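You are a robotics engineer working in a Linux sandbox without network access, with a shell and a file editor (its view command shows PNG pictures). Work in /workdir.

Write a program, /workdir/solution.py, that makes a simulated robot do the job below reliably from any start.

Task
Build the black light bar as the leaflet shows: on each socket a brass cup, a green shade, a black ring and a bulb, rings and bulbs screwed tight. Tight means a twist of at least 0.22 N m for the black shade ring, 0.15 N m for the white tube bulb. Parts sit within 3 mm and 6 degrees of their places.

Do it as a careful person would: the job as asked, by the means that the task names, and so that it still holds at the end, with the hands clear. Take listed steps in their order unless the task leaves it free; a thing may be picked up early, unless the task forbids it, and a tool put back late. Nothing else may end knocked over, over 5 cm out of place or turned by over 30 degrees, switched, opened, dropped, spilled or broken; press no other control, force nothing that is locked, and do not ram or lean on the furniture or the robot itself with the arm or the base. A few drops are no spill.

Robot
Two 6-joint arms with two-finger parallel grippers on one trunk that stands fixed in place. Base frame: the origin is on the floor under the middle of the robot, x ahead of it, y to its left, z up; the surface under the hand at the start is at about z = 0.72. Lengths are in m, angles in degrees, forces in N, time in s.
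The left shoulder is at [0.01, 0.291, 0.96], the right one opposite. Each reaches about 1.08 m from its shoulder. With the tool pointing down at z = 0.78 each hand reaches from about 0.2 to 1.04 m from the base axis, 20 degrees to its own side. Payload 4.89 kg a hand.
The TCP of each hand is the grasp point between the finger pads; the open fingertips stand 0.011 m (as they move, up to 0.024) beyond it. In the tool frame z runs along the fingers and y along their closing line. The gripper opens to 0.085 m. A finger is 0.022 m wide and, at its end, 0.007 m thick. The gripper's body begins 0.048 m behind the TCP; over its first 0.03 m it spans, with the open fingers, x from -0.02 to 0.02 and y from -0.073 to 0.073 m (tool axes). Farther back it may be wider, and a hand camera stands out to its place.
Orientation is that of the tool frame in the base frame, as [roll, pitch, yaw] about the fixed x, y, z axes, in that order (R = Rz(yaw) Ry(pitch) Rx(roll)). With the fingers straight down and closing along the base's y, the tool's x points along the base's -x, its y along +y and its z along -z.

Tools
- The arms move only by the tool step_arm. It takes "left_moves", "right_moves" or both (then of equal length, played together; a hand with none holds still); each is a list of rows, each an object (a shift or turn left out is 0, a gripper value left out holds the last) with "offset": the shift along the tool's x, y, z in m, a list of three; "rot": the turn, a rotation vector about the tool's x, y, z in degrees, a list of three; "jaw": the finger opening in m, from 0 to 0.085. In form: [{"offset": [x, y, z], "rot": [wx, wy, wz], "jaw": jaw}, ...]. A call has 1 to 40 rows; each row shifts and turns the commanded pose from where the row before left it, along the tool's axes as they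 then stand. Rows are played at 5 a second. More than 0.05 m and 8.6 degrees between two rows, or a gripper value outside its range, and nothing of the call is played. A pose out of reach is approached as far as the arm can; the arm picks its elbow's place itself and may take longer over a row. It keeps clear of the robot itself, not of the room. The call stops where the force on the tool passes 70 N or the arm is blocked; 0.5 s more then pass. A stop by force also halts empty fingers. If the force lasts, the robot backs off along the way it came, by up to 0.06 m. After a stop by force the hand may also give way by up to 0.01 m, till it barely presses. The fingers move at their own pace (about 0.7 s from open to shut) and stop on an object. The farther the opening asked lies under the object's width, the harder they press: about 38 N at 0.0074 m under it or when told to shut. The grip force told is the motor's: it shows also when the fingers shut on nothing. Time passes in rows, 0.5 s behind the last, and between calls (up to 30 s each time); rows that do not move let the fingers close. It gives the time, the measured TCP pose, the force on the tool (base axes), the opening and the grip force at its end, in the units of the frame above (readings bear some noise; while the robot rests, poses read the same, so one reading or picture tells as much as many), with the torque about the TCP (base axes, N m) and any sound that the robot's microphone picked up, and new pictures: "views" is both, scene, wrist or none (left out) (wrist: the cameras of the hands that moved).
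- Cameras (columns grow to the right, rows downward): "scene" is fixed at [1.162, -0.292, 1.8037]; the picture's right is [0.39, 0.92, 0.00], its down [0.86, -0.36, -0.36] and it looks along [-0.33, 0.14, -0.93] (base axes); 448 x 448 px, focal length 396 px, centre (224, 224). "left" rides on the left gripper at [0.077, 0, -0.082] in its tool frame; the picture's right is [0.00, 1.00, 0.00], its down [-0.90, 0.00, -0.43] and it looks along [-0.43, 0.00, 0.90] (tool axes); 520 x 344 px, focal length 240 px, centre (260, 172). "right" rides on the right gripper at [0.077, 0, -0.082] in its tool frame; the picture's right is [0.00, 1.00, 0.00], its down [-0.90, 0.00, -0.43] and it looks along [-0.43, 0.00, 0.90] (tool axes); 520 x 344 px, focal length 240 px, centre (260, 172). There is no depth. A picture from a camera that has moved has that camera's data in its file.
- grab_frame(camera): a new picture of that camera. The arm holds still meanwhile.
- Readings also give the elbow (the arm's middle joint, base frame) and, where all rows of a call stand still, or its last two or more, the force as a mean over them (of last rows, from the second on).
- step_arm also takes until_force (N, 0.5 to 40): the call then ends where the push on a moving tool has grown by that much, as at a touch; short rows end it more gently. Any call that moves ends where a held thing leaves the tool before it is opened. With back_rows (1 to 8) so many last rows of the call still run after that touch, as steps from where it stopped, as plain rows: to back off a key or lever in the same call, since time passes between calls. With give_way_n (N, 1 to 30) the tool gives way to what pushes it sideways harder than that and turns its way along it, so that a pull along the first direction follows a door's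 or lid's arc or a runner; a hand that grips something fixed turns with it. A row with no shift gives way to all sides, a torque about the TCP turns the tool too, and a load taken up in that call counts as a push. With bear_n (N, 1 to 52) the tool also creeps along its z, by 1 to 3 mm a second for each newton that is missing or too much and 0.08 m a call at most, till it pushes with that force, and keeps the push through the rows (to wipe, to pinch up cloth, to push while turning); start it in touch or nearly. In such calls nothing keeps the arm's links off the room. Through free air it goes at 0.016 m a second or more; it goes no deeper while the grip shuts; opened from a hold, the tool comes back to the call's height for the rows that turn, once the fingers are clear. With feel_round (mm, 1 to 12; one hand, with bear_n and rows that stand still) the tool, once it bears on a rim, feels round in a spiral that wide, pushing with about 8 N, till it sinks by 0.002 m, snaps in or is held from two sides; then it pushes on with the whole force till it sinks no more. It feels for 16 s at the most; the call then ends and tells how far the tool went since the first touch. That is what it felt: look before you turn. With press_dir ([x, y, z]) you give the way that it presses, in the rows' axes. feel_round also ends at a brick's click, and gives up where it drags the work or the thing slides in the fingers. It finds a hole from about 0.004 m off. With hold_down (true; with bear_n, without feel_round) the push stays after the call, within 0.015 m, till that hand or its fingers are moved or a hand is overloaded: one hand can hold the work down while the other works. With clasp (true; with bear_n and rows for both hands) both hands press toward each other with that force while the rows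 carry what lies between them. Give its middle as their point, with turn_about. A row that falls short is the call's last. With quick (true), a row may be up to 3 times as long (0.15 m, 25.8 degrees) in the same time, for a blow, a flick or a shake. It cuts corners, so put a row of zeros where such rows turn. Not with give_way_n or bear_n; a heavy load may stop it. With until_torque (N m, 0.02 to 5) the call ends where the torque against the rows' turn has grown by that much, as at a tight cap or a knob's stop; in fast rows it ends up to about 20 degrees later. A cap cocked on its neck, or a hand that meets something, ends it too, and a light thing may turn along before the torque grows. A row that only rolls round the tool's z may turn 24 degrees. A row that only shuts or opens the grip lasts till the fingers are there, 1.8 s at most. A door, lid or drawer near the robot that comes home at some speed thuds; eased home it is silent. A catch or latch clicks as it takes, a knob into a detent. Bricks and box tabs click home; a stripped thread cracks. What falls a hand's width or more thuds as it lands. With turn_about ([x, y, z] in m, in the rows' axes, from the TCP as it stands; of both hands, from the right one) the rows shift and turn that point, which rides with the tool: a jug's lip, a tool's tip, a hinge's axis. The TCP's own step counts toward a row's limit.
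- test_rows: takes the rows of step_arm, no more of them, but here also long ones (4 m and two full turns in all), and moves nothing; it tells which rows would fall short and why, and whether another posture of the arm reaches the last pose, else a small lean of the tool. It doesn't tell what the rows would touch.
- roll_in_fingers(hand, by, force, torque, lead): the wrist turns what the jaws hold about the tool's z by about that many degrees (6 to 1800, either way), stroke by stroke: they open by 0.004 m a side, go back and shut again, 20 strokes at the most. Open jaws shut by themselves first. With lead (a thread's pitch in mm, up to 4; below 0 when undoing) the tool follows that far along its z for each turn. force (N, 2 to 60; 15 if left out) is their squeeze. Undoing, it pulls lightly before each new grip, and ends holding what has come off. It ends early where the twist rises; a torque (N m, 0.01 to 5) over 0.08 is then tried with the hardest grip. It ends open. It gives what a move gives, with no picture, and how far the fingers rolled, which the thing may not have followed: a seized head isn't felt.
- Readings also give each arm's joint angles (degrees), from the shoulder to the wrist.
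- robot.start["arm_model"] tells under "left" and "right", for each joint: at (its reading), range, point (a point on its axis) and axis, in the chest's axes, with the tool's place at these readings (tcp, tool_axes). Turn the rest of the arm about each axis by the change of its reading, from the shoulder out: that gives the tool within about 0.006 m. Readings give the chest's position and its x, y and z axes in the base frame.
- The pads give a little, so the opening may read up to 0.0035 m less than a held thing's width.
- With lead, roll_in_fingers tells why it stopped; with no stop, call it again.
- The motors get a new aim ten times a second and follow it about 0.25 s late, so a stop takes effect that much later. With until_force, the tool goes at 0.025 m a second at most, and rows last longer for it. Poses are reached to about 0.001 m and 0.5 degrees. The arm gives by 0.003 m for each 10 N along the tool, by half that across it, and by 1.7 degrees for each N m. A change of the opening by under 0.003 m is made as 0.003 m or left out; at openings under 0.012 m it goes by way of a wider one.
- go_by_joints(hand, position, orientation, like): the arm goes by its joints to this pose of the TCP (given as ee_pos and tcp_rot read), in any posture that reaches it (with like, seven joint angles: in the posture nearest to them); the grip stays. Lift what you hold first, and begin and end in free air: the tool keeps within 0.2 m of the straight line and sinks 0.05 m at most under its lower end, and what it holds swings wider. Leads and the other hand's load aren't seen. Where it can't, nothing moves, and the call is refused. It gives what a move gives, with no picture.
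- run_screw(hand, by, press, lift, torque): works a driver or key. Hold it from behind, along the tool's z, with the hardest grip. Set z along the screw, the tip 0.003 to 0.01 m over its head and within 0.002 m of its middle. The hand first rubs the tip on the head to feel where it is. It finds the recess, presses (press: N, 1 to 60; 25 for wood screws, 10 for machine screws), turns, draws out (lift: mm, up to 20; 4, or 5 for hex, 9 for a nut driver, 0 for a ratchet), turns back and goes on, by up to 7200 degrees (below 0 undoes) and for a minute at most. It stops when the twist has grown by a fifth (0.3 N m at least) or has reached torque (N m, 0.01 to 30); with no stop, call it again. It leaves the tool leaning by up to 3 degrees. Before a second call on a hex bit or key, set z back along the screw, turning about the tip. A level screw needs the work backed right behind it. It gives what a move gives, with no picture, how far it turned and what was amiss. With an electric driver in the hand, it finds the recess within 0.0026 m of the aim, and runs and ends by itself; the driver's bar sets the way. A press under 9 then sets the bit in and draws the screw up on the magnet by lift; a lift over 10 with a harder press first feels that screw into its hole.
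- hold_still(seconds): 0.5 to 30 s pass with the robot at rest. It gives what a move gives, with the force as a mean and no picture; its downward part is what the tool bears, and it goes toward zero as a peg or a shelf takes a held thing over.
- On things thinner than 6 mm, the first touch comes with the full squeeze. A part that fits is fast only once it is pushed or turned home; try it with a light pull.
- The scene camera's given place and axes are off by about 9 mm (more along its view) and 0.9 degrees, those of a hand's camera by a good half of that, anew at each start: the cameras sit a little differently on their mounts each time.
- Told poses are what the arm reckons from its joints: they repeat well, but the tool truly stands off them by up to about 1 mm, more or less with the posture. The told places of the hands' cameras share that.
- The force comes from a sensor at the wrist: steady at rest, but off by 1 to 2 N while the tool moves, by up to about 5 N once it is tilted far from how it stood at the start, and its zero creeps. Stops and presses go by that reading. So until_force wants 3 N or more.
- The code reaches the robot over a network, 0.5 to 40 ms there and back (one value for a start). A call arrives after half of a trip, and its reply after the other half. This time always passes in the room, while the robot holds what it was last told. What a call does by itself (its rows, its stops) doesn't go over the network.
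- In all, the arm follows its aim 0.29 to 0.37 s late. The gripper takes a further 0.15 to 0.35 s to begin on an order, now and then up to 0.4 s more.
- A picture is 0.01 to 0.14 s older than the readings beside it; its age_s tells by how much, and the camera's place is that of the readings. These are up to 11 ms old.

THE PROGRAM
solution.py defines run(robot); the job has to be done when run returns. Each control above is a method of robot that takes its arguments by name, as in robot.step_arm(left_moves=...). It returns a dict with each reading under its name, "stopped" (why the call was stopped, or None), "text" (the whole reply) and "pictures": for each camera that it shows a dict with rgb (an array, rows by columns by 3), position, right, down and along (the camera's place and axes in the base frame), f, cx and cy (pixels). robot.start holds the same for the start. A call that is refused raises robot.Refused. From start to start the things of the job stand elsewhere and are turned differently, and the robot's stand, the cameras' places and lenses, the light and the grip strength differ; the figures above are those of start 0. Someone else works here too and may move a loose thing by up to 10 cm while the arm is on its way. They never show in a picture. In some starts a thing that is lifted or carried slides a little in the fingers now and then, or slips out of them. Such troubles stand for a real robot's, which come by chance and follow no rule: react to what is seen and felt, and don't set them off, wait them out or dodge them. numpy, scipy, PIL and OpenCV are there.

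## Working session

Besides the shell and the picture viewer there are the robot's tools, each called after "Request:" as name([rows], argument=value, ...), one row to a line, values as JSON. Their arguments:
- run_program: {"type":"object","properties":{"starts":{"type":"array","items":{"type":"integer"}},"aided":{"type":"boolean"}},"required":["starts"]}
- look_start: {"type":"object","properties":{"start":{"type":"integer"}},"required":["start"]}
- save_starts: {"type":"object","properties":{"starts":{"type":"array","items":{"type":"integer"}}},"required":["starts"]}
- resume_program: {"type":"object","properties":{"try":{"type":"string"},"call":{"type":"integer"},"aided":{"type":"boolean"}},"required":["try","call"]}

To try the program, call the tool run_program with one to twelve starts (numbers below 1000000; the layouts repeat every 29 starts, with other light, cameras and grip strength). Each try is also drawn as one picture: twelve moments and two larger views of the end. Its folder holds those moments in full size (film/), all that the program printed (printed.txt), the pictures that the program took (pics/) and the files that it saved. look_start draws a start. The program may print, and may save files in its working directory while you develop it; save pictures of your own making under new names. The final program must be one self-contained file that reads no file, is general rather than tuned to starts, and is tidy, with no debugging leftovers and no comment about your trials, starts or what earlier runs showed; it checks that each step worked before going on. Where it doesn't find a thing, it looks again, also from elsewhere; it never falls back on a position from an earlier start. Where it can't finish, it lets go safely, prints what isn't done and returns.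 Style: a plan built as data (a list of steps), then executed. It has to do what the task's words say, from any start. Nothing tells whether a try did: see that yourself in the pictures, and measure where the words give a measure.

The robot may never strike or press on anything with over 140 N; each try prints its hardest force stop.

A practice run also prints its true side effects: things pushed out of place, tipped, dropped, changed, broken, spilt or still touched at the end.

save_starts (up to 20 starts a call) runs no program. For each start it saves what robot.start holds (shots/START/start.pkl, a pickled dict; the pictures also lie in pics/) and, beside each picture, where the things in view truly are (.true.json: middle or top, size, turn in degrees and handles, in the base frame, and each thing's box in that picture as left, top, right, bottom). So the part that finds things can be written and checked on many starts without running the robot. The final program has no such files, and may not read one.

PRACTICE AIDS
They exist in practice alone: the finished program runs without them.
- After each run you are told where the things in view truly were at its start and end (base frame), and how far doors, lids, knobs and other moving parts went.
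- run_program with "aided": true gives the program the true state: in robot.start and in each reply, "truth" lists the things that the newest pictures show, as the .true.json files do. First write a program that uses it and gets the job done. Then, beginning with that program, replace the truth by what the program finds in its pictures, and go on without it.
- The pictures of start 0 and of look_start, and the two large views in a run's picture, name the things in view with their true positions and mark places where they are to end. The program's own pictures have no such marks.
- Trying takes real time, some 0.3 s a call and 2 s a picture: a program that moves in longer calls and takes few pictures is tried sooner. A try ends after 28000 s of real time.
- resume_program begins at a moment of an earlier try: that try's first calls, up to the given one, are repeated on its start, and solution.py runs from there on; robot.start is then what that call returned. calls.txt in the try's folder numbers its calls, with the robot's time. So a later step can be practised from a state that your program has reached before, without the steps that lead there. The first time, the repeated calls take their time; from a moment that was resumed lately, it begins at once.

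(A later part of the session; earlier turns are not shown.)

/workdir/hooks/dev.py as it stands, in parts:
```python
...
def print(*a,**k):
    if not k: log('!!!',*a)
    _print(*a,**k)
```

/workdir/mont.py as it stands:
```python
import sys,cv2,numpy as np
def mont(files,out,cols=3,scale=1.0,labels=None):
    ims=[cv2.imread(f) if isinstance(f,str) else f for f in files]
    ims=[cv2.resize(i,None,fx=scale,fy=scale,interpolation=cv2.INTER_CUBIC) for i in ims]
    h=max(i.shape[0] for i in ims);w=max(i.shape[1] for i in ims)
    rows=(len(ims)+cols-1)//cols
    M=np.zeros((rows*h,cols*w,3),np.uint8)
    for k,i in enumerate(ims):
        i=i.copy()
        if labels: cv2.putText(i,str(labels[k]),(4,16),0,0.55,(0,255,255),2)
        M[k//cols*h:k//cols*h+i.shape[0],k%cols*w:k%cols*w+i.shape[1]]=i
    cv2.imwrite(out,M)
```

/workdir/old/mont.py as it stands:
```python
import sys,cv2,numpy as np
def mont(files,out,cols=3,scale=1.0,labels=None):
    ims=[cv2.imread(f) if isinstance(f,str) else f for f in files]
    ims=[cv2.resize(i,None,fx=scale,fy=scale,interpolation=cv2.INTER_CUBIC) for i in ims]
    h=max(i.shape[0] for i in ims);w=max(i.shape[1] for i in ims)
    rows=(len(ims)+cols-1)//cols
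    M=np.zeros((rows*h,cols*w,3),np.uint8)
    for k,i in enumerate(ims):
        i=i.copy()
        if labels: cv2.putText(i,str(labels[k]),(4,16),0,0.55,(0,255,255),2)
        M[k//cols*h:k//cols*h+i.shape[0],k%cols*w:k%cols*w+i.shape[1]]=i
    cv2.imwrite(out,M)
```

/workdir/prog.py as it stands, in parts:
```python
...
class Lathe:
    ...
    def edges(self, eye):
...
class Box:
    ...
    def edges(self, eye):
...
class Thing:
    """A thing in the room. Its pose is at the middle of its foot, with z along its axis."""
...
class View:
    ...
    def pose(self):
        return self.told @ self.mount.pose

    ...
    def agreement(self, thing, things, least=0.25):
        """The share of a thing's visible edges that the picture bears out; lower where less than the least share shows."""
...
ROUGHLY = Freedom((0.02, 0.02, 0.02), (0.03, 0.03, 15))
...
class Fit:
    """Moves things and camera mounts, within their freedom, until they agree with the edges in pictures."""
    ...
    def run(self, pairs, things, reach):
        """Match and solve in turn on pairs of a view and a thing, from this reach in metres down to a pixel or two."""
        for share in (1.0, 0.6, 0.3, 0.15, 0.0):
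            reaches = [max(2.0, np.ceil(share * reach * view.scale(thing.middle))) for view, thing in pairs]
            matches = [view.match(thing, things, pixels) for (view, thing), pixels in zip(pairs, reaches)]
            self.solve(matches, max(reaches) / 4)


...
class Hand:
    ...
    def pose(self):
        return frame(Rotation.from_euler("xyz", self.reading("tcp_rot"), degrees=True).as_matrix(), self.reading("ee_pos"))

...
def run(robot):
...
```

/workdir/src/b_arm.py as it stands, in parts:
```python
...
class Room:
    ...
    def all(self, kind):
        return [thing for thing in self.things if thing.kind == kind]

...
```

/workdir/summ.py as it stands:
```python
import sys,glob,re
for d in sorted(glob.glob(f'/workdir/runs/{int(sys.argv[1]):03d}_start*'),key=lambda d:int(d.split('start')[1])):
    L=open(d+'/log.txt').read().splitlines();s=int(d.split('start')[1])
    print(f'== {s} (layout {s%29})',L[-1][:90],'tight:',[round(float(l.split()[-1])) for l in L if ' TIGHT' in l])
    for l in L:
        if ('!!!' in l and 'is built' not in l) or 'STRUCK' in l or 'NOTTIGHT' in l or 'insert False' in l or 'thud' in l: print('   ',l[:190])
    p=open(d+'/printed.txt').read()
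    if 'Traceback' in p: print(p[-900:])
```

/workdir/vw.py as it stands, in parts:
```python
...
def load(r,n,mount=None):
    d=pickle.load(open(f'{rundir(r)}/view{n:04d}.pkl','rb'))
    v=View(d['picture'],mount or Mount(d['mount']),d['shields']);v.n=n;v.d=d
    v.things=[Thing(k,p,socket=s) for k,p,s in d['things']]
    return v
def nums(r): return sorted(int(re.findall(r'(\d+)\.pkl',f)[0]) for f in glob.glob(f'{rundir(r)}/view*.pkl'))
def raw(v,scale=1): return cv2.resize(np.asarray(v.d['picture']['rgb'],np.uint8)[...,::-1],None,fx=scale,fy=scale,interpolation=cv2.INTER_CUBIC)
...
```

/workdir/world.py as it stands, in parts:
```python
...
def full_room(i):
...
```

Request:
run_program(starts=[58,59,64,65,66,68,72,75,80,83,86,69], aided=true)

```text
start 58: the program ran to its end; ended at 1110 s after 276 calls; force stops 0; side effects: none; picture: runs/028_start58/film.png
truly, at the start (base frame, m): brass socket cup middle [0.673, -0.494, 0.733], turned 115.0 degrees; green enamel shade middle [0.749, -0.262, 0.742], turned 91.0 degrees; brass socket cup middle [0.813, -0.388, 0.733], turned 60.0 degrees; green enamel shade middle [0.767, -0.106, 0.742], turned 93.0 degrees; brass socket cup middle [0.952, -0.549, 0.733], turned -45.0 degrees; green enamel shade middle [0.752, 0.042, 0.742], turned 89.0 degrees; black shade ring middle [0.806, -0.475, 0.728], turned -180.0 degrees; white tube bulb middle [0.763, 0.265, 0.742], turned 69.0 degrees; black shade ring middle [0.725, -0.391, 0.728], turned -107.0 degrees; white tube bulb middle [1.011, -0.039, 0.742], turned -67.0 degrees; black shade ring middle [0.978, -0.413, 0.728], turned -145.0 degrees; white tube bulb middle [0.976, 0.317, 0.742], turned -59.0 degrees; leaflet middle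 [0.546, -0.062, 0.853], turned 82.0 degrees; bulb block middle [0.83, 0.19, 0.732], turned 90.0 degrees
truly, at the end (base frame, m): green enamel shade middle [0.898, -0.109, 0.793], turned 80.0 degrees; brass socket cup middle [0.898, -0.259, 0.758], turned 73.0 degrees; green enamel shade middle [0.898, 0.041, 0.793], turned 131.0 degrees; brass socket cup middle [0.898, 0.04, 0.758], turned 38.0 degrees; green enamel shade middle [0.897, -0.259, 0.793], turned 62.0 degrees; black shade ring middle [0.898, 0.041, 0.782], turned -99.0 degrees; white tube bulb middle [0.763, 0.265, 0.742], turned 69.0 degrees; black shade ring middle [0.898, -0.259, 0.782], turned 170.0 degrees; white tube bulb middle [0.898, -0.109, 0.834], turned 158.0 degrees; black shade ring middle [0.898, -0.109, 0.782], turned -142.0 degrees; white tube bulb middle [0.976, 0.317, 0.742], turned -59.0 degrees; black light bar middle [0.898, -0.109, 0.757], turned 90.0 degrees; bulb block middle [0.83, 0.19, 0.732], turned 90.0 degrees; leaflet middle [0.546, -0.062, 0.853], turned 82.0 degrees; short notched divider middle [0.915, 0.435, 0.748], turned 90.0 degrees; short notched divider middle [0.915, 0.475, 0.748], turned 90.0 degrees
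Trouble with 'screw the first bulb tight': the hand met something on the way down to the bulb.
Trouble with 'screw the first bulb tight': the block is nowhere to be seen.
Trouble with 'screw the first bulb tight': the block is nowhere to be seen.
Trouble with 'screw the first bulb tight': the block is nowhere to be seen.
Trouble with 'screw the first bulb tight': the block is nowhere to be seen.
Trouble with 'screw the first bulb tight': the block is nowhere to be seen.
Trouble with 'screw the first bulb tight': the block is nowhere to be seen.
Not done: screw the first bulb tight; put on the second bulb; screw the second bulb tight; put on the third bulb; screw the third bulb tight; move the hands clear.

start 59: the program ran to its end; ended at 1458 s after 319 calls; force stops 0; side effects: none; picture: runs/028_start59/film.png
truly, at the start (base frame, m): brass socket cup middle [0.708, -0.495, 0.733], turned 101.0 degrees; green enamel shade middle [0.689, -0.364, 0.742], turned 92.0 degrees; brass socket cup middle [0.662, -0.586, 0.733], turned -97.0 degrees; green enamel shade middle [0.691, -0.198, 0.742], turned 89.0 degrees; brass socket cup middle [0.954, -0.267, 0.733], turned -38.0 degrees; green enamel shade middle [0.687, -0.047, 0.742], turned 82.0 degrees; black shade ring middle [0.925, -0.527, 0.728], turned -121.0 degrees; white tube bulb middle [0.965, -0.082, 0.742], turned -49.0 degrees; black shade ring middle [0.796, -0.597, 0.728], turned -57.0 degrees; white tube bulb middle [0.764, 0.078, 0.775], turned 94.0 degrees; black shade ring middle [0.95, -0.402, 0.728], turned 175.0 degrees; white tube bulb middle [0.688, 0.188, 0.742], turned 128.0 degrees; leaflet middle [0.496, -0.154, 0.853], turned 92.0 degrees; bulb block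 middle [0.764, 0.078, 0.732], turned 94.0 degrees; walnut cup peg middle [0.666, 0.36, 0.759], turned 90.0 degrees; walnut cup peg middle [0.714, 0.36, 0.759], turned 90.0 degrees
truly, at the end (base frame, m): green enamel shade middle [0.848, -0.21, 0.793], turned 109.0 degrees; brass socket cup middle [0.848, -0.21, 0.758], turned -24.0 degrees; green enamel shade middle [0.848, -0.061, 0.793], turned 99.0 degrees; brass socket cup middle [0.848, -0.36, 0.758], turned -54.0 degrees; green enamel shade middle [0.848, -0.359, 0.793], turned 56.0 degrees; black shade ring middle [0.848, -0.21, 0.782], turned -110.0 degrees; white tube bulb middle [0.848, -0.36, 0.824], turned -166.0 degrees; black shade ring middle [0.848, -0.36, 0.782], turned -16.0 degrees; white tube bulb middle [0.848, -0.21, 0.824], turned 62.0 degrees; black shade ring middle [0.848, -0.06, 0.782], turned 62.0 degrees; white tube bulb middle [0.848, -0.06, 0.824], turned 116.0 degrees; leaflet middle [0.499, -0.154, 0.853], turned 93.0 degrees; walnut cup peg middle [0.666, 0.36, 0.759], turned 90.0 degrees
The light bar is built.

start 64: the program ran to its end; ended at 3013 s after 639 calls; force stops 0; side effects: light bar leaflet on the floor; picture: runs/028_start64/film.png
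truly, at the start (base frame, m): brass socket cup middle [0.579, 0.45, 0.733], turned -20.0 degrees; green enamel shade middle [0.66, 0.272, 0.742], turned -90.0 degrees; brass socket cup middle [0.45, 0.407, 0.733], turned -23.0 degrees; green enamel shade middle [0.691, 0.128, 0.742], turned -89.0 degrees; brass socket cup middle [0.414, 0.529, 0.733], turned 177.0 degrees; green enamel shade middle [0.657, -0.031, 0.742], turned -163.0 degrees; black shade ring middle [0.581, 0.542, 0.728], turned 57.0 degrees; white tube bulb middle [0.398, 0.025, 0.742], turned 63.0 degrees; black shade ring middle [0.812, 0.357, 0.728], turned 88.0 degrees; white tube bulb middle [0.505, -0.3, 0.742], turned 113.0 degrees; black shade ring middle [0.78, 0.445, 0.728], turned -100.0 degrees; white tube bulb middle [0.395, -0.098, 0.742], turned 8.0 degrees; black light bar middle [0.5, 0.11, 0.757], turned -90.0 degrees; bulb block middle [0.57, -0.19, 0.732], turned -90.0 degrees; leaflet middle [0.87, 0.043, 0.853], turned -90.0 degrees
truly, at the end (base frame, m): brass socket cup middle [0.579, 0.45, 0.733], turned -20.0 degrees; green enamel shade middle [0.66, 0.272, 0.742], turned -90.0 degrees; brass socket cup middle [0.45, 0.407, 0.733], turned -23.0 degrees; green enamel shade middle [0.691, 0.128, 0.742], turned -89.0 degrees; brass socket cup middle [0.414, 0.529, 0.733], turned 177.0 degrees; green enamel shade middle [0.657, -0.031, 0.742], turned -163.0 degrees; black shade ring middle [0.581, 0.542, 0.728], turned 57.0 degrees; white tube bulb middle [0.398, 0.025, 0.742], turned 63.0 degrees; black shade ring middle [0.812, 0.357, 0.728], turned 88.0 degrees; white tube bulb middle [0.505, -0.3, 0.742], turned 113.0 degrees; black shade ring middle [0.78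, 0.445, 0.728], turned -100.0 degrees; white tube bulb middle [0.395, -0.098, 0.742], turned 8.0 degrees; short notched divider middle [0.485, -0.435, 0.748], turned -90.0 degrees; short notched divider middle [0.485, -0.475, 0.748], turned -90.0 degrees; long plain divider middle [0.485, -0.515, 0.748], turned -90.0 degrees; long notched divider middle [0.485, -0.555, 0.748], turned -90.0 degrees
Trouble with 'find the bar and the parts': the leaflet is nowhere to be seen.
Trouble with 'find the bar and the parts': the leaflet is nowhere to be seen.
solution.py:1018: RuntimeWarning: Mean of empty slice.
  warmth = (logs[..., 0] - logs[..., 2])[:, tones[:, -1] > 0.4].mean(1)
  ret = um.true_divide(
Trouble with 'make sure of every part': a cup is nowhere to be seen.
Trouble with 'make sure of every part': a ring is nowhere to be seen.
Trouble with 'make sure of every part': a ring is nowhere to be seen.
Trouble with 'make sure of every part': a ring is nowhere to be seen.
Trouble with 'make sure of every part': a ring is nowhere to be seen.
Trouble with 'make sure of every part': a ring is nowhere to be seen.
Trouble with 'make sure of every part': a ring is nowhere to be seen.
Not done: make sure of every part; put on the first cup; put on the second cup; put on the third cup; move the parts that the shades would shut in; put on the first shade; put on the second shade; put on the third shade; put on the first ring; screw the first ring tight; put on the second ring; screw the second ring tight; put on the third ring; screw the third ring tight; put on the first bulb; screw the first bulb tight; put on the second bulb; screw the second bulb tight; put on the third bulb; screw the third bulb tight; move the hands clear.

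start 65: the program ran to its end; ended at 699 s after 183 calls; force stops 0; side effects: none; picture: runs/028_start65/film.png
truly, at the start (base frame, m): brass socket cup middle [0.566, -0.514, 0.733], turned -9.0 degrees; green enamel shade middle [0.698, -0.387, 0.742], turned 90.0 degrees; brass socket cup middle [0.839, -0.377, 0.733], turned -82.0 degrees; green enamel shade middle [0.751, -0.165, 0.742], turned 79.0 degrees; brass socket cup middle [1.025, -0.54, 0.733], turned -156.0 degrees; green enamel shade middle [0.73, 0.03, 0.742], turned -9.0 degrees; black shade ring middle [0.929, -0.519, 0.728], turned 76.0 degrees; white tube bulb middle [1.003, -0.029, 0.742], turned 150.0 degrees; black shade ring middle [0.68, -0.533, 0.728], turned 67.0 degrees; white tube bulb middle [0.83, 0.19, 0.775], turned 90.0 degrees; black shade ring middle [0.926, -0.42, 0.728], turned 13.0 degrees; white tube bulb middle [0.902, 0.318, 0.742], turned 177.0 degrees; leaflet middle [0.518, -0.094, 0.853], turned 91.0 degrees; bulb block middle [0.83, 0.19, 0.732], turned 90.0 degrees
truly, at the end (base frame, m): brass socket cup middle [0.899, -0.11, 0.758], turned 92.0 degrees; green enamel shade middle [0.698, -0.387, 0.742], turned 90.0 degrees; brass socket cup middle [0.9, -0.261, 0.758], turned -79.0 degrees; green enamel shade middle [0.751, -0.165, 0.742], turned 79.0 degrees; brass socket cup middle [1.025, -0.54, 0.733], turned -156.0 degrees; green enamel shade middle [0.73, 0.03, 0.742], turned -9.0 degrees; black shade ring middle [0.929, -0.519, 0.728], turned 76.0 degrees; white tube bulb middle [1.003, -0.029, 0.742], turned 150.0 degrees; black shade ring middle [0.68, -0.533, 0.728], turned 67.0 degrees; white tube bulb middle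 [0.83, 0.19, 0.775], turned 90.0 degrees; black shade ring middle [0.926, -0.42, 0.728], turned 13.0 degrees; white tube bulb middle [0.902, 0.318, 0.742], turned 177.0 degrees
Trouble with 'put on the third cup': the hand met something on the way down to the cup.
Trouble with 'put on the third cup': a ring is not where it was thought to be.
Trouble with 'put on the third cup': the hand met something on the way down to the cup.
Trouble with 'put on the third cup': the hand met something on the way down to the cup.
Trouble with 'put on the third cup': a ring is not where it was thought to be.
Trouble with 'put on the third cup': the hand met something on the way down to the cup.
Trouble with 'put on the third cup': the hand met something on the way down to the cup.
Not done: put on the third cup; move the parts that the shades would shut in; put on the first shade; put on the second shade; put on the third shade; put on the first ring; screw the first ring tight; put on the second ring; screw the second ring tight; put on the third ring; screw the third ring tight; put on the first bulb; screw the first bulb tight; put on the second bulb; screw the second bulb tight; put on the third bulb; screw the third bulb tight; move the hands clear.

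start 66: the program crashed; ended at 906 s after 223 calls; force stops 0; side effects: none; picture: runs/028_start66/film.png
truly, at the start (base frame, m): brass socket cup middle [0.764, -0.413, 0.733], turned 25.0 degrees; green enamel shade middle [0.766, -0.268, 0.742], turned 88.0 degrees; brass socket cup middle [0.969, -0.416, 0.733], turned 172.0 degrees; green enamel shade middle [0.764, -0.114, 0.742], turned 89.0 degrees; brass socket cup middle [1.007, -0.171, 0.733], turned 69.0 degrees; green enamel shade middle [0.77, 0.03, 0.742], turned 89.0 degrees; black shade ring middle [0.857, -0.507, 0.728], turned 16.0 degrees; white tube bulb middle [0.612, 0.215, 0.742], turned -161.0 degrees; black shade ring middle [0.599, -0.378, 0.728], turned -84.0 degrees; white tube bulb middle [0.933, 0.296, 0.742], turned 51.0 degrees; black shade ring middle [1.003, -0.289, 0.728], turned 19.0 degrees; white tube bulb middle [0.783, 0.285, 0.742], turned -94.0 degrees; leaflet middle [0.557, -0.094, 0.853], turned 95.0 degrees; bulb block middle [0.83, 0.19, 0.732], turned 90.0 degrees
truly, at the end (base frame, m): brass socket cup middle [0.898, -0.26, 0.758], turned 40.0 degrees; green enamel shade middle [0.897, -0.261, 0.793], turned 92.0 degrees; brass socket cup middle [0.898, -0.11, 0.758], turned 179.0 degrees; green enamel shade middle [0.899, -0.11, 0.793], turned 58.0 degrees; brass socket cup middle [0.9, 0.04, 0.758], turned 86.0 degrees; green enamel shade middle [0.901, 0.04, 0.793], turned 140.0 degrees; black shade ring middle [0.901, 0.04, 0.782], turned 89.0 degrees; white tube bulb middle [0.612, 0.215, 0.742], turned -161.0 degrees; black shade ring middle [0.899, -0.11, 0.782], turned -143.0 degrees; white tube bulb middle [0.933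, 0.296, 0.742], turned 51.0 degrees; black shade ring middle [0.898, -0.26, 0.782], turned -25.0 degrees; white tube bulb middle [0.783, 0.285, 0.742], turned -94.0 degrees; black light bar middle [0.899, -0.11, 0.757], turned 89.0 degrees; bulb block middle [0.83, 0.19, 0.732], turned 90.0 degrees; leaflet middle [0.557, -0.094, 0.853], turned 95.0 degrees; short notched divider middle [0.915, 0.435, 0.748], turned 90.0 degrees
Traceback (most recent call last):
  File "solution.py", line 1964, in run
    if not attempt(job, step):
           ~~~~~~~^^^^^^^^^^^
  File "solution.py", line 2035, in attempt
    log(step.title);return _attempt(job,step,tries)
                           ~~~~~~~~^^^^^^^^^^^^^^^^
  File "solution.py", line 1954, in attempt
    step.action(job, *step.arguments)
    ~~~~~~~~~~~^^^^^^^^^^^^^^^^^^^^^^
  File "solution.py", line 1745, in fit
    self.carry(self.planner.next_move(kind))
    ~~~~~~~~~~^^^^^^^^^^^^^^^^^^^^^^^^^^^^^^
  File "solution.py", line 1762, in carry
    hand.travel(table_tracks(move.pick[None])[0, -1])
    ~~~~~~~~~~~^^^^^^^^^^^^^^^^^^^^^^^^^^^^^^^^^^^^^^
  File "solution.py", line 1279, in travel
    self.sweep(self.room.route(self.arm, self.joints, self.arm.joints(goal), self.balls(), (self.held,)))
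               ~~~~~~~~~~~~~~~^^^^^^^^^^^^^^^^^^^^^^^^^^^^^^^^^^^^^^^^^^^^^^^^^^^^^^^^^^^^^^^^^^^^^^^^^^
  File "solution.py", line 528, in route
    if free(start, end):
       ~~~~^^^^^^^^^^^^
  File "solution.py", line 525, in free
    known[key] = a is b or self.passable(arm, a, b, hand, without)
                           ~~~~~~~~~~~~~^^^^^^^^^^^^^^^^^^^^^^^^^^
  File "solution.py", line 501, in passable
    way = np.linspace(start, end, int(np.abs(end - start).max() / 1.5) + 3)
                                  ~~~^^^^^^^^^^^^^^^^^^^^^^^^^^^^^^^^^
ValueError: cannot convert float NaN to integer

start 68: the program ran to its end; ended at 1638 s after 367 calls; force stops 0; side effects: none; picture: runs/028_start68/film.png
truly, at the start (base frame, m): brass socket cup middle [0.727, -0.386, 0.733], turned 133.0 degrees; green enamel shade middle [0.739, -0.268, 0.742], turned 90.0 degrees; brass socket cup middle [0.972, -0.542, 0.733], turned 87.0 degrees; green enamel shade middle [0.713, -0.122, 0.742], turned 88.0 degrees; brass socket cup middle [0.815, -0.526, 0.733], turned -26.0 degrees; green enamel shade middle [0.76, 0.049, 0.742], turned 103.0 degrees; black shade ring middle [0.562, -0.49, 0.728], turned 23.0 degrees; white tube bulb middle [0.932, 0.274, 0.742], turned 98.0 degrees; black shade ring middle [0.951, -0.394, 0.728], turned 101.0 degrees; white tube bulb middle [1.007, 0.033, 0.742], turned -171.0 degrees; black shade ring middle [1.005, -0.11, 0.728], turned -62.0 degrees; white tube bulb middle [0.704, 0.245, 0.742], turned -103.0 degrees; leaflet middle [0.519, -0.108, 0.853], turned 90.0 degrees; bulb block middle [0.83, 0.19, 0.732], turned 90.0 degrees; black light bar middle [0.9, -0.11, 0.757], turned 90.0 degrees
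truly, at the end (base frame, m): brass socket cup middle [0.897, -0.259, 0.758], turned 142.0 degrees; green enamel shade middle [0.9, -0.109, 0.793], turned 75.0 degrees; green enamel shade middle [0.903, 0.04, 0.793], turned 156.0 degrees; green enamel shade middle [0.897, -0.258, 0.793], turned 79.0 degrees; black shade ring middle [0.902, 0.041, 0.782], turned 95.0 degrees; white tube bulb middle [0.897, -0.259, 0.823], turned -179.0 degrees; black shade ring middle [0.9, -0.109, 0.782], turned 33.0 degrees; white tube bulb middle [0.9, -0.109, 0.824], turned 145.0 degrees; black shade ring middle [0.897, -0.259, 0.782], turned -146.0 degrees; white tube bulb middle [0.902, 0.041, 0.823], turned 115.0 degrees
Trouble with 'put on the first cup': the fingers found 40 mm where the cup should be.
The light bar is built.

start 72: the program ran to its end; ended at 1527 s after 321 calls; force stops 0; side effects: none; picture: runs/028_start72/film.png
truly, at the start (base frame, m): brass socket cup middle [0.685, -0.433, 0.733], turned 81.0 degrees; green enamel shade middle [0.634, -0.272, 0.742], turned 95.0 degrees; brass socket cup middle [0.844, -0.528, 0.733], turned -136.0 degrees; green enamel shade middle [0.657, -0.114, 0.742], turned 101.0 degrees; brass socket cup middle [0.878, -0.41, 0.733], turned 157.0 degrees; green enamel shade middle [0.649, 0.05, 0.742], turned 92.0 degrees; black shade ring middle [0.548, -0.522, 0.728], turned 114.0 degrees; white tube bulb middle [0.552, 0.253, 0.742], turned 97.0 degrees; black shade ring middle [0.77, -0.432, 0.728], turned -103.0 degrees; white tube bulb middle [0.892, 0.192, 0.742], turned 140.0 degrees; black shade ring middle [0.897, -0.19, 0.728], turned -3.0 degrees; white tube bulb middle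 [0.705, 0.331, 0.742], turned 77.0 degrees; leaflet middle [0.438, -0.092, 0.853], turned 94.0 degrees; bulb block middle [0.73, 0.19, 0.732], turned 90.0 degrees; black light bar middle [0.8, -0.11, 0.757], turned 90.0 degrees
truly, at the end (base frame, m): brass socket cup middle [0.794, -0.261, 0.758], turned 96.0 degrees; green enamel shade middle [0.797, -0.11, 0.793], turned 104.0 degrees; brass socket cup middle [0.796, 0.039, 0.758], turned -28.0 degrees; green enamel shade middle [0.797, 0.039, 0.793], turned 109.0 degrees; brass socket cup middle [0.796, -0.111, 0.758], turned 178.0 degrees; green enamel shade middle [0.795, -0.259, 0.793], turned 64.0 degrees; black shade ring middle [0.796, -0.11, 0.782], turned 163.0 degrees; white tube bulb middle [0.795, -0.26, 0.824], turned 123.0 degrees; black shade ring middle [0.797, 0.04, 0.782], turned -61.0 degrees; white tube bulb middle [0.796, -0.11, 0.824], turned 142.0 degrees; black shade ring middle [0.795, -0.26, 0.782], turned 173.0 degrees; white tube bulb middle [0.797, 0.04, 0.824], turned 131.0 degrees; walnut cup peg middle [0.616, 0.46, 0.759], turned 90.0 degrees; walnut cup peg middle [0.616, 0.515, 0.759], turned 90.0 degrees; walnut cup peg middle [0.664, 0.46, 0.759], turned 90.0 degrees; walnut cup peg middle [0.664, 0.515, 0.759], turned 90.0 degrees
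The light bar is built.

start 75: the program ran to its end; ended at 1480 s after 316 calls; force stops 0; side effects: none; picture: runs/028_start75/film.png
truly, at the start (base frame, m): brass socket cup middle [0.976, -0.204, 0.733], turned -120.0 degrees; green enamel shade middle [0.696, -0.261, 0.742], turned 88.0 degrees; brass socket cup middle [0.961, -0.359, 0.733], turned 93.0 degrees; green enamel shade middle [0.695, -0.097, 0.742], turned 92.0 degrees; brass socket cup middle [0.868, -0.435, 0.733], turned -159.0 degrees; green enamel shade middle [0.696, 0.059, 0.742], turned 92.0 degrees; black shade ring middle [0.574, -0.323, 0.728], turned 117.0 degrees; white tube bulb middle [0.864, 0.296, 0.742], turned 53.0 degrees; black shade ring middle [0.696, -0.401, 0.728], turned 63.0 degrees; white tube bulb middle [0.814, 0.178, 0.775], turned 94.0 degrees; black shade ring middle [0.7, -0.509, 0.728], turned -110.0 degrees; white tube bulb middle [0.705, 0.314, 0.742], turned 67.0 degrees; leaflet middle [0.492, -0.055, 0.853], turned 86.0 degrees; bulb block middle [0.814, 0.178, 0.732], turned 94.0 degrees; walnut cup peg middle [0.666, 0.46, 0.759], turned 90.0 degrees; walnut cup peg middle [0.714, 0.46, 0.759], turned 90.0 degrees
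truly, at the end (base frame, m): brass socket cup middle [0.846, 0.039, 0.758], turned -93.0 degrees; green enamel shade middle [0.846, -0.11, 0.793], turned 97.0 degrees; green enamel shade middle [0.848, 0.04, 0.793], turned 105.0 degrees; brass socket cup middle [0.842, -0.261, 0.758], turned -122.0 degrees; green enamel shade middle [0.843, -0.261, 0.793], turned 61.0 degrees; black shade ring middle [0.848, 0.039, 0.782], turned 56.0 degrees; white tube bulb middle [0.844, -0.261, 0.824], turned 159.0 degrees; black shade ring middle [0.844, -0.261, 0.782], turned 59.0 degrees; white tube bulb middle [0.846, -0.111, 0.824], turned 75.0 degrees; black shade ring middle [0.846, -0.111, 0.782], turned -47.0 degrees; white tube bulb middle [0.848, 0.039, 0.824], turned 140.0 degrees; walnut cup peg middle [0.666, 0.46, 0.759], turned 90.0 degrees
The light bar is built.

start 80: the program ran to its end; ended at 1919 s after 436 calls; force stops 0; side effects: none; picture: runs/028_start80/film.png
truly, at the start (base frame, m): brass socket cup middle [0.633, -0.495, 0.733], turned -80.0 degrees; green enamel shade middle [0.745, -0.364, 0.742], turned 103.0 degrees; brass socket cup middle [1.007, -0.388, 0.733], turned -93.0 degrees; green enamel shade middle [0.708, -0.202, 0.742], turned 91.0 degrees; brass socket cup middle [0.979, -0.494, 0.733], turned -27.0 degrees; green enamel shade middle [0.707, -0.023, 0.742], turned -90.0 degrees; black shade ring middle [0.751, -0.537, 0.728], turned 0.0 degrees; white tube bulb middle [0.877, 0.215, 0.742], turned 120.0 degrees; black shade ring middle [0.864, -0.486, 0.728], turned -4.0 degrees; white tube bulb middle [0.687, 0.188, 0.742], turned -113.0 degrees; black shade ring middle [1.005, -0.656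, 0.728], turned -117.0 degrees; white tube bulb middle [0.999, -0.197, 0.742], turned 28.0 degrees; leaflet middle [0.524, -0.215, 0.853], turned 91.0 degrees; bulb block middle [0.83, 0.09, 0.732], turned 90.0 degrees; black light bar middle [0.9, -0.21, 0.757], turned 90.0 degrees; walnut cup peg middle [0.716, 0.36, 0.759], turned 90.0 degrees
truly, at the end (base frame, m): green enamel shade middle [0.895, -0.209, 0.793], turned 117.0 degrees; brass socket cup middle [0.896, -0.359, 0.758], turned -120.0 degrees; green enamel shade middle [0.897, -0.359, 0.793], turned 84.0 degrees; green enamel shade middle [0.894, -0.059, 0.793], turned -132.0 degrees; black shade ring middle [0.895, -0.21, 0.782], turned 7.0 degrees; white tube bulb middle [0.897, -0.36, 0.824], turned 154.0 degrees; black shade ring middle [0.897, -0.36, 0.782], turned -69.0 degrees; white tube bulb middle [0.895, -0.21, 0.824], turned 106.0 degrees; black shade ring middle [0.893, -0.06, 0.782], turned -72.0 degrees; white tube bulb middle [0.893, -0.06, 0.824], turned 119.0 degrees; leaflet middle [0.506, -0.222, 0.853], turned 87.0 degrees
Trouble with 'put on the first cup': the cup slipped out of the right hand.
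Trouble with 'put on the second cup': the cup slipped out of the right hand.
Trouble with 'put on the third shade': the shade slipped out of the right hand.
The light bar is built.

start 83: the program ran to its end; ended at 1467 s after 339 calls; force stops 0; side effects: lb bulb0 is still touched; picture: runs/028_start83/film.png
truly, at the start (base frame, m): brass socket cup middle [0.644, -0.479, 0.733], turned 55.0 degrees; green enamel shade middle [0.68, -0.318, 0.742], turned 84.0 degrees; brass socket cup middle [0.727, -0.436, 0.733], turned -177.0 degrees; green enamel shade middle [0.692, -0.159, 0.742], turned 77.0 degrees; brass socket cup middle [0.955, -0.31, 0.733], turned -154.0 degrees; green enamel shade middle [0.692, 0.016, 0.742], turned 179.0 degrees; black shade ring middle [0.841, -0.563, 0.728], turned 81.0 degrees; white tube bulb middle [0.946, 0.189, 0.742], turned -2.0 degrees; black shade ring middle [0.95, -0.408, 0.728], turned 6.0 degrees; white tube bulb middle [0.96, -0.009, 0.742], turned -105.0 degrees; black shade ring middle [0.838, -0.427, 0.728], turned -150.0 degrees; white tube bulb middle [0.819, 0.268, 0.742], turned 97.0 degrees; leaflet middle [0.482, -0.205, 0.853], turned 88.0 degrees; bulb block middle [0.78, 0.14, 0.732], turned 90.0 degrees; black light bar middle [0.85, -0.16, 0.757], turned 90.0 degrees
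truly, at the end (base frame, m): green enamel shade middle [0.782, -0.45, 0.793], turned 77.0 degrees; green enamel shade middle [0.829, -0.153, 0.793], turned 106.0 degrees; brass socket cup middle [0.829, -0.153, 0.758], turned -96.0 degrees; green enamel shade middle [0.805, -0.301, 0.793], turned 152.0 degrees; black shade ring middle [0.829, -0.153, 0.782], turned 141.0 degrees; white tube bulb middle [0.362, -0.459, 1.043], turned 134.0 degrees; black shade ring middle [0.783, -0.45, 0.782], turned -139.0 degrees; white tube bulb middle [0.806, -0.301, 0.824], turned 108.0 degrees; black shade ring middle [0.806, -0.301, 0.782], turned 136.0 degrees; white tube bulb middle [0.829, -0.153, 0.824], turned 132.0 degrees; leaflet middle [0.482, -0.205, 0.853], turned 88.0 degrees; walnut cup peg middle [0.666, 0.41, 0.759], turned 90.0 degrees
Trouble with 'put on the third bulb': the socket is not where it was.
Trouble with 'put on the third bulb': there is no place to put the bulb down.
Trouble with 'put on the third bulb': there is no place to put the bulb down.
Trouble with 'put on the third bulb': there is no place to put the bulb down.
Trouble with 'put on the third bulb': there is no place to put the bulb down.
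Trouble with 'put on the third bulb': there is no place to put the bulb down.
Trouble with 'put on the third bulb': there is no place to put the bulb down.
While letting go: there is no place to put the bulb down.
Not done: put on the third bulb; screw the third bulb tight; move the hands clear.

start 86: the program ran to its end; ended at 1610 s after 375 calls; force stops 0; side effects: none; picture: runs/028_start86/film.png
truly, at the start (base frame, m): brass socket cup middle [0.809, -0.622, 0.733], turned 171.0 degrees; green enamel shade middle [0.707, -0.365, 0.742], turned 90.0 degrees; brass socket cup middle [0.639, -0.482, 0.733], turned -77.0 degrees; green enamel shade middle [0.719, -0.209, 0.742], turned 90.0 degrees; brass socket cup middle [0.975, -0.429, 0.733], turned 94.0 degrees; green enamel shade middle [0.707, -0.055, 0.742], turned 90.0 degrees; black shade ring middle [0.549, -0.565, 0.728], turned -29.0 degrees; white tube bulb middle [0.951, -0.17, 0.742], turned 151.0 degrees; black shade ring middle [0.726, -0.597, 0.728], turned -173.0 degrees; white tube bulb middle [0.756, 0.205, 0.742], turned 76.0 degrees; black shade ring middle [0.853, -0.508, 0.728], turned 167.0 degrees; white tube bulb middle [0.603, 0.097, 0.742], turned -25.0 degrees; bulb block middle [0.78, 0.09, 0.732], turned 90.0 degrees; leaflet middle [0.529, -0.19, 0.853], turned 90.0 degrees; black light bar middle [0.85, -0.21, 0.757], turned 90.0 degrees; walnut cup peg middle [0.666, 0.36, 0.759], turned 90.0 degrees
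truly, at the end (base frame, m): brass socket cup middle [0.848, -0.36, 0.758], turned -142.0 degrees; green enamel shade middle [0.849, -0.209, 0.793], turned 101.0 degrees; brass socket cup middle [0.85, -0.06, 0.758], turned -32.0 degrees; green enamel shade middle [0.849, -0.36, 0.793], turned 80.0 degrees; green enamel shade middle [0.85, -0.061, 0.793], turned 97.0 degrees; black shade ring middle [0.85, -0.21, 0.782], turned 6.0 degrees; white tube bulb middle [0.849, -0.36, 0.824], turned 117.0 degrees; black shade ring middle [0.849, -0.36, 0.782], turned 107.0 degrees; white tube bulb middle [0.85, -0.21, 0.824], turned 125.0 degrees; black shade ring middle [0.85, -0.06, 0.782], turned -146.0 degrees; white tube bulb middle [0.85, -0.06, 0.824], turned 103.0 degrees; leaflet middle [0.529, -0.19, 0.853], turned 90.0 degrees; leaflet middle [0.491, 0.73, 0.853], turned 90.0 degrees; walnut cup peg middle [0.666, 0.47, 0.759], turned 90.0 degrees; walnut cup peg middle [0.666, 0.415, 0.759], turned 90.0 degrees; walnut cup peg middle [0.666, 0.36, 0.759], turned 90.0 degrees
Trouble with 'put on the first cup': the fingers found 41 mm where the cup should be.
Trouble with 'put on the second cup': the cup slipped out of the right hand.
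Trouble with 'put on the second cup': the cup slipped out of the right hand.
The light bar is built.

start 69: the program ran to its end; ended at 1498 s after 330 calls; force stops 0; side effects: none; picture: runs/028_start69/film.png
truly, at the start (base frame, m): brass socket cup middle [0.504, 0.551, 0.733], turned 90.0 degrees; green enamel shade middle [0.674, 0.265, 0.742], turned -84.0 degrees; brass socket cup middle [0.538, 0.419, 0.733], turned 53.0 degrees; green enamel shade middle [0.643, 0.109, 0.742], turned -86.0 degrees; brass socket cup middle [0.642, 0.451, 0.733], turned -122.0 degrees; green enamel shade middle [0.645, -0.054, 0.742], turned -88.0 degrees; black shade ring middle [0.743, 0.436, 0.728], turned -169.0 degrees; white tube bulb middle [0.414, -0.227, 0.742], turned -23.0 degrees; black shade ring middle [0.383, 0.273, 0.728], turned 122.0 degrees; white tube bulb middle [0.709, -0.256, 0.742], turned 126.0 degrees; black shade ring middle [0.424, 0.381, 0.728], turned -102.0 degrees; white tube bulb middle [0.667, -0.177, 0.775], turned -83.0 degrees; bulb block middle [0.582, -0.188, 0.732], turned -83.0 degrees; black light bar middle [0.5, 0.11, 0.757], turned -90.0 degrees; leaflet middle [0.868, 0.131, 0.853], turned -92.0 degrees
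truly, at the end (base frame, m): brass socket cup middle [0.499, -0.039, 0.758], turned -37.0 degrees; green enamel shade middle [0.5, 0.259, 0.793], turned -91.0 degrees; green enamel shade middle [0.499, -0.04, 0.793], turned -78.0 degrees; green enamel shade middle [0.5, 0.11, 0.793], turned -71.0 degrees; black shade ring middle [0.5, 0.26, 0.782], turned 144.0 degrees; white tube bulb middle [0.5, 0.26, 0.824], turned -45.0 degrees; black shade ring middle [0.499, -0.04, 0.782], turned 55.0 degrees; white tube bulb middle [0.5, 0.11, 0.824], turned -177.0 degrees; black shade ring middle [0.5, 0.11, 0.782], turned -97.0 degrees; white tube bulb middle [0.499, -0.04, 0.824], turned -62.0 degrees; short notched divider middle [0.485, -0.435, 0.748], turned -90.0 degrees; short notched divider middle [0.485, -0.475, 0.748], turned -90.0 degrees; long plain divider middle [0.485, -0.515, 0.748], turned -90.0 degrees; long notched divider middle [0.485, -0.555, 0.748], turned -90.0 degrees; divider rack middle [0.485, -0.515, 0.73], turned -90.0 degrees; long plain divider middle [0.485, -0.595, 0.748], turned -90.0 degrees
Trouble with 'put on the third cup': the cup slipped out of the left hand.
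The light bar is built.
```

```bash
cd /workdir
python3 summ.py 28 | grep -v "nowhere\|no place" | cut -c1-170; grep -v "mount\|stock" runs/028_start64/log.txt | head -50 | cut -c1-200
```

```text
== 58 (layout 0) [276 1110s/931] !!! Not done: screw the first bulb tight; put on the second bulb; screw th tight: [1060, 1055, 1067]
    [256 1056s/887] !!! Trouble with 'screw the first bulb tight': the hand met something on the way down to the bulb.
    [276 1110s/931] !!! Not done: screw the first bulb tight; put on the second bulb; screw the second bulb tight; put on the third bulb; screw the third bulb tight; move
== 59 (layout 1) [319 1458s/1156] !!! The light bar is built. tight: [1054, 1059, 1054, 1052, 1047, 1048]
== 64 (layout 6) [639 3013s/2290] !!! Not done: make sure of every part; put on the first cup; put on the s tight: []
    [639 3013s/2290] !!! Not done: make sure of every part; put on the first cup; put on the second cup; put on the third cup; move the parts that the shades would shut i
== 65 (layout 7) [183 699s/679] !!! Not done: put on the third cup; move the parts that the shades would sh tight: []
    [84 281s/344] !!! Trouble with 'put on the third cup': the hand met something on the way down to the cup.
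    [95 326s/381]     STRUCK ring [ 0.9298 -0.5206  0.728 ]
    [95 326s/381] !!! Trouble with 'put on the third cup': a ring is not where it was thought to be.
    [117 420s/488] !!! Trouble with 'put on the third cup': the hand met something on the way down to the cup.
    [129 465s/517] !!! Trouble with 'put on the third cup': the hand met something on the way down to the cup.
    [140 506s/542]     STRUCK ring [ 0.9299 -0.5203  0.728 ]
    [140 506s/542] !!! Trouble with 'put on the third cup': a ring is not where it was thought to be.
    [165 627s/638] !!! Trouble with 'put on the third cup': the hand met something on the way down to the cup.
    [178 678s/669] !!! Trouble with 'put on the third cup': the hand met something on the way down to the cup.
    [183 699s/679] !!! Not done: put on the third cup; move the parts that the shades would shut in; put on the first shade; put on the second shade; put on the third sha
== 66 (layout 8) [222 903s/797]   move bulb [0.6119 0.2177 0.742 ] left cost 0.8 pitch 36 open 0.060 socket tight: [1056, 1056, 1084]
"solution.py", line 1762, in carry
    hand.travel(table_tracks(move.pick[None])[0, -1])
    ~~~~~~~~~~~^^^^^^^^^^^^^^^^^^^^^^^^^^^^^^^^^^^^^^
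  File "solution.py", line 1279, in travel
    self.sweep(self.room.route(self.arm, self.joints, self.arm.joints(goal), self.balls(), (self.held,)))
               ~~~~~~~~~~~~~~~^^^^^^^^^^^^^^^^^^^^^^^^^^^^^^^^^^^^^^^^^^^^^^^^^^^^^^^^^^^^^^^^^^^^^^^^^^
  File "solution.py", line 528, in route
    if free(start, end):
       ~~~~^^^^^^^^^^^^
  File "solution.py", line 525, in free
    known[key] = a is b or self.passable(arm, a, b, hand, without)
                           ~~~~~~~~~~~~~^^^^^^^^^^^^^^^^^^^^^^^^^^
  File "solution.py", line 501, in passable
    way = np.linspace(start, end, int(np.abs(end - start).max() / 1.5) + 3)
                                  ~~~^^^^^^^^^^^^^^^^^^^^^^^^^^^^^^^^^
ValueError: cannot convert float NaN to integer

== 68 (layout 10) [367 1638s/1236] !!! The light bar is built. tight: [1056, 1061, 1095, 1049, 1019, 1049]
    [57 196s/286] !!! Trouble with 'put on the first cup': the fingers found 40 mm where the cup should be.
== 69 (layout 11) [330 1498s/1179] !!! The light bar is built. tight: [1055, 1072, 1070, 1053, 1053, 1048]
    [95 316s/389]     step_arm {} stopped in row 7 (left hand): the held thing left the tool [0.5325, 0.5051, 0.8346] [179.8, 20.6, -118.2] F [0.1, -0.1, -0.2] jaw 0.0403
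    [95 316s/389] !!! Trouble with 'put on the third cup': the cup slipped out of the left hand.
    [102 336s/407]     STRUCK cup [0.5136 0.5088 0.8197]
== 72 (layout 14) [321 1527s/1220] !!! The light bar is built. tight: [1080, 1054, 1054, 1052, 1075, 1047]
== 75 (layout 17) [316 1480s/1156] !!! The light bar is built. tight: [1051, 1095, 1052, 1049, 1072, 1049]
== 80 (layout 22) [436 1919s/1433] !!! The light bar is built. tight: [1055, 1055, 1055, 1048, 1049, 1048]
    [67 234s/325] !!! Trouble with 'put on the first cup': the cup slipped out of the right hand.
    [154 553s/526] !!! Trouble with 'put on the second cup': the cup slipped out of the right hand.
    [247 833s/695] !!! Trouble with 'put on the third shade': the shade slipped out of the right hand.
    [254 856s/707]     STRUCK shade [ 0.7233 -0.0089  0.786 ]
== 83 (layout 25) [339 1467s/1191] !!! Not done: put on the third bulb; screw the third bulb tight; move the tight: [1057, 1063, 1075, 1056, 1051]
    [321 1419s/1121]     insert False [-0.3114  0.5113  4.4852] [-4.7 -1.9  8.4]
    [324 1424s/1129] !!! Trouble with 'put on the third bulb': the socket is not where it was.
    [339 1467s/1191] !!! Not done: put on the third bulb; screw the third bulb tight; move the hands clear.
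== 86 (layout 28) [375 1610s/1271] !!! The light bar is built. tight: [1057, 1070, 1057, 1051, 1051, 1056]
    [47 172s/299] !!! Trouble with 'put on the first cup': the fingers found 41 mm where the cup should be.
    [76 258s/357] !!! Trouble with 'put on the second cup': the cup slipped out of the right hand.
    [89 304s/396] !!! Trouble with 'put on the second cup': the cup slipped out of the right hand.
    [96 326s/412]     STRUCK cup [ 0.8191 -0.6041  0.7976]
[0 0s/0] move the arms out of the view
[4 11s/4] find the bar and the parts
[11 17s/25] !!! Trouble with 'find the bar and the parts': the leaflet is nowhere to be seen.
[18 41s/97] !!! Trouble with 'find the bar and the parts': the leaflet is nowhere to be seen.
[32 113s/350] calibrate the cameras
[67 279s/480]     bar [0.4993 0.1099 0.7568] 0.88 -
[67 279s/481]     leaflet [0.478  0.4965 0.853 ] 0.07 -
[67 279s/481]     block [ 0.57   -0.1894  0.732 ] 0.93 -
[67 279s/481]     shade [0.6885 0.1265 0.742 ] 0.85 [-2.5 -1.5  0. ] tilt 0/0
[67 279s/481]     shade [ 0.6557 -0.0314  0.742 ] 0.73 [-1.3 -0.4  0. ] tilt 0/0
[67 279s/481]     shade [0.6587 0.2713 0.742 ] 0.71 [-1.3 -0.7 -0. ] tilt 0/0
[67 279s/481]     bulb [ 0.3949 -0.0982  0.742 ] 0.95 [-0.1 -0.2  0. ] tilt 93/93
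[67 279s/481]     bulb [ 0.506  -0.2994  0.742 ] 0.92 [1.  0.6 0. ] tilt 93/93
[67 279s/481]     bulb [0.3979 0.0247 0.742 ] 0.86 [-0.1 -0.3  0. ] tilt 93/93
[67 279s/481]     cup [0.7991 0.3387 0.733 ] 0.43 [ 220.1 -111.3   -0. ] tilt 0/0
[67 279s/481]     cup [0.7677 0.4248 0.733 ] 0.43 [188.7 -25.2  -0. ] tilt 0/0
[67 279s/481]    table [np.float64(-0.7050000000000001), np.float64(0.185)] [np.float64(-0.805), np.float64(0.485)] [(np.float64(-0.905), np.float64(0.1)), (np.float64(-1.075), np.float64(0.3)), (np.f
[67 279s/481] make sure of every part
[68 279s/482]     bar 0.87 [0.4994 0.1101 0.7568] 90.10
[131 624s/752]     seating cup 0 0.18 0.0273 [  49.2 -445.9   27.3] tilt 1/0
[134 636s/758]     seating cup 0 0.23 0.0736 [  38.  -448.1   70.3] tilt 42/0
[137 650s/763]     seating cup 1 0.19 0.0269 [  49.2 -295.8   26.9] tilt 1/0
[140 663s/770]     seating cup 1 0.22 0.0689 [  55.3 -280.2   65.6] tilt 42/0
[142 670s/773]     seating cup 2 0.17 0.0270 [  49.1 -147.2   27. ] tilt 0/0
[144 674s/777]     seating cup 2 0.20 0.0770 [  34.8 -148.1   73.6] tilt 43/0
[147 686s/782]     seating ring 0 0.38 0.0562 [-313.2 -395.4   56.2] tilt 4/0
[150 699s/789]     seating ring 0 0.33 0.0542 [-313.  -398.2   54.1] tilt 7/0
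[152 706s/792]     seating ring 1 0.37 0.0540 [-312.3 -247.1   54. ] tilt 6/0
[155 719s/799]     seating ring 1 0.36 0.0551 [-312.9 -246.9   55. ] tilt 8/0
[158 733s/804]     seating ring 2 0.37 0.0582 [ -81.4 -284.3   58.2] tilt 3/0
[160 737s/809]     seating ring 2 0.33 0.0507 [ -82.  -284.3   50.7] tilt 3/0
[160 737s/824] !!! Trouble with 'make sure of every part': a cup is nowhere to be seen.
[163 760s/831]     bar 0.87 [0.4994 0.11   0.7568] 90.09
[163 760s/833]     refit ring False 0.00 [0.8264 0.0725 0.747 ] [  14.4 -284.5   19. ] tilt 90/0
[228 1111s/1084]     seating ring 0 0.27 0.0551 [-313.1 -396.5   55.1] tilt 2/0
[231 1124s/1090]     seating ring 0 0.33 0.0672 [-316.4 -394.6   66.3] tilt 27/0
[233 1131s/1093]     seating ring 1 0.37 0.0560 [-313.4 -245.7   56. ] tilt 2/0
[236 1144s/1100]     seating ring 1 0.33 0.0568 [-312.  -246.4   56.7] tilt 6/0
[238 1151s/1103]     seating ring 2 0.32 0.0692 [ -82.6 -281.3   69.2] tilt 2/0
[240 1155s/1108]     seating ring 2 0.34 0.0590 [ -81.3 -282.4   58.4] tilt 22/0
[240 1155s/1117] !!! Trouble with 'make sure of every part': a ring is nowhere to be seen.
[243 1173s/1123]     bar 0.88 [0.4994 0.11   0.7568] 90.09
[308 1485s/1338]     seating ring 0 0.27 0.0530 [-312.  -397.2   53. ] tilt 1/0
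[311 1498s/1344]     seating ring 0 0.32 0.0674 [-316.4 -394.5   66.6] tilt 26/0
[313 1505s/1347]     seating ring 1 0.38 0.0562 [-313.3 -245.5   56.2] tilt 2/0
[316 1518s/1354]     seating ring 1 0.31 0.0635 [-316.2 -247.5   61.9] tilt 38/0
[318 1525s/1357]     seating ring 2 0.32 0.0451 [ -81.8 -282.8   45.1] tilt 1/0
[320 1529s/1362]     seating ring 2 0.32 0.0648 [ -94.9 -270.3   63.2] tilt 36/0
[320 1529s/1370] !!! Trouble with 'make sure of every part': a ring is nowhere to be seen.
[323 1546s/1376]     bar 0.87 [0.4994 0.11   0.7568] 90.09
```

```bash
cd /workdir && export OMP_NUM_THREADS=1; python3 - <<'E'
from vw import *
ns=nums('28_64')[:12];print(ns)
vs=[load('28_64',n) for n in ns]
mont([raw(v,1) for v in vs[:9]],'v/a.png',3,labels=ns[:9])
v=vs[0];room=full_room(6);L=room.all('leaflet')[0];print(L.pose[:3,3])
for v in vs[:9]:
    t=Thing('leaflet',L.pose);Fit({t:ROUGHLY}).run([(v,t)],[],.02);print(v.n,v.agreement(t,[],.6),(t.middle-L.middle),len(v.edges(t,[]).points),len(t.edges(v.eye).points))
E
```

```text
[5, 7, 10, 12, 14, 17, 19, 21, 24, 26, 28, 31]
[0.87  0.043 0.72 ]
5 0.5123812824463267 [-0.0061 -0.0076  0.0159] 61 142
7 0.37095462120980516 [ 0.0007  0.0017 -0.0025] 39 142
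10 0.17981460057321963 [0.0026 0.     0.0028] 19 142
12 0.5149911573295943 [-0.0061 -0.0074  0.0157] 61 142
14 0.14545750717548783 [0.01   0.0192 0.0056] 36 142
17 0.08584281690904998 [0.0056 0.0061 0.0067] 14 142
19 0.5128751920508569 [-0.006  -0.0073  0.0157] 61 142
21 0.7162982137636283 [0.0009 0.0071 0.0072] 98 142
24 0.7695770342340562 [-0.0143 -0.0005  0.0065] 100 142
```

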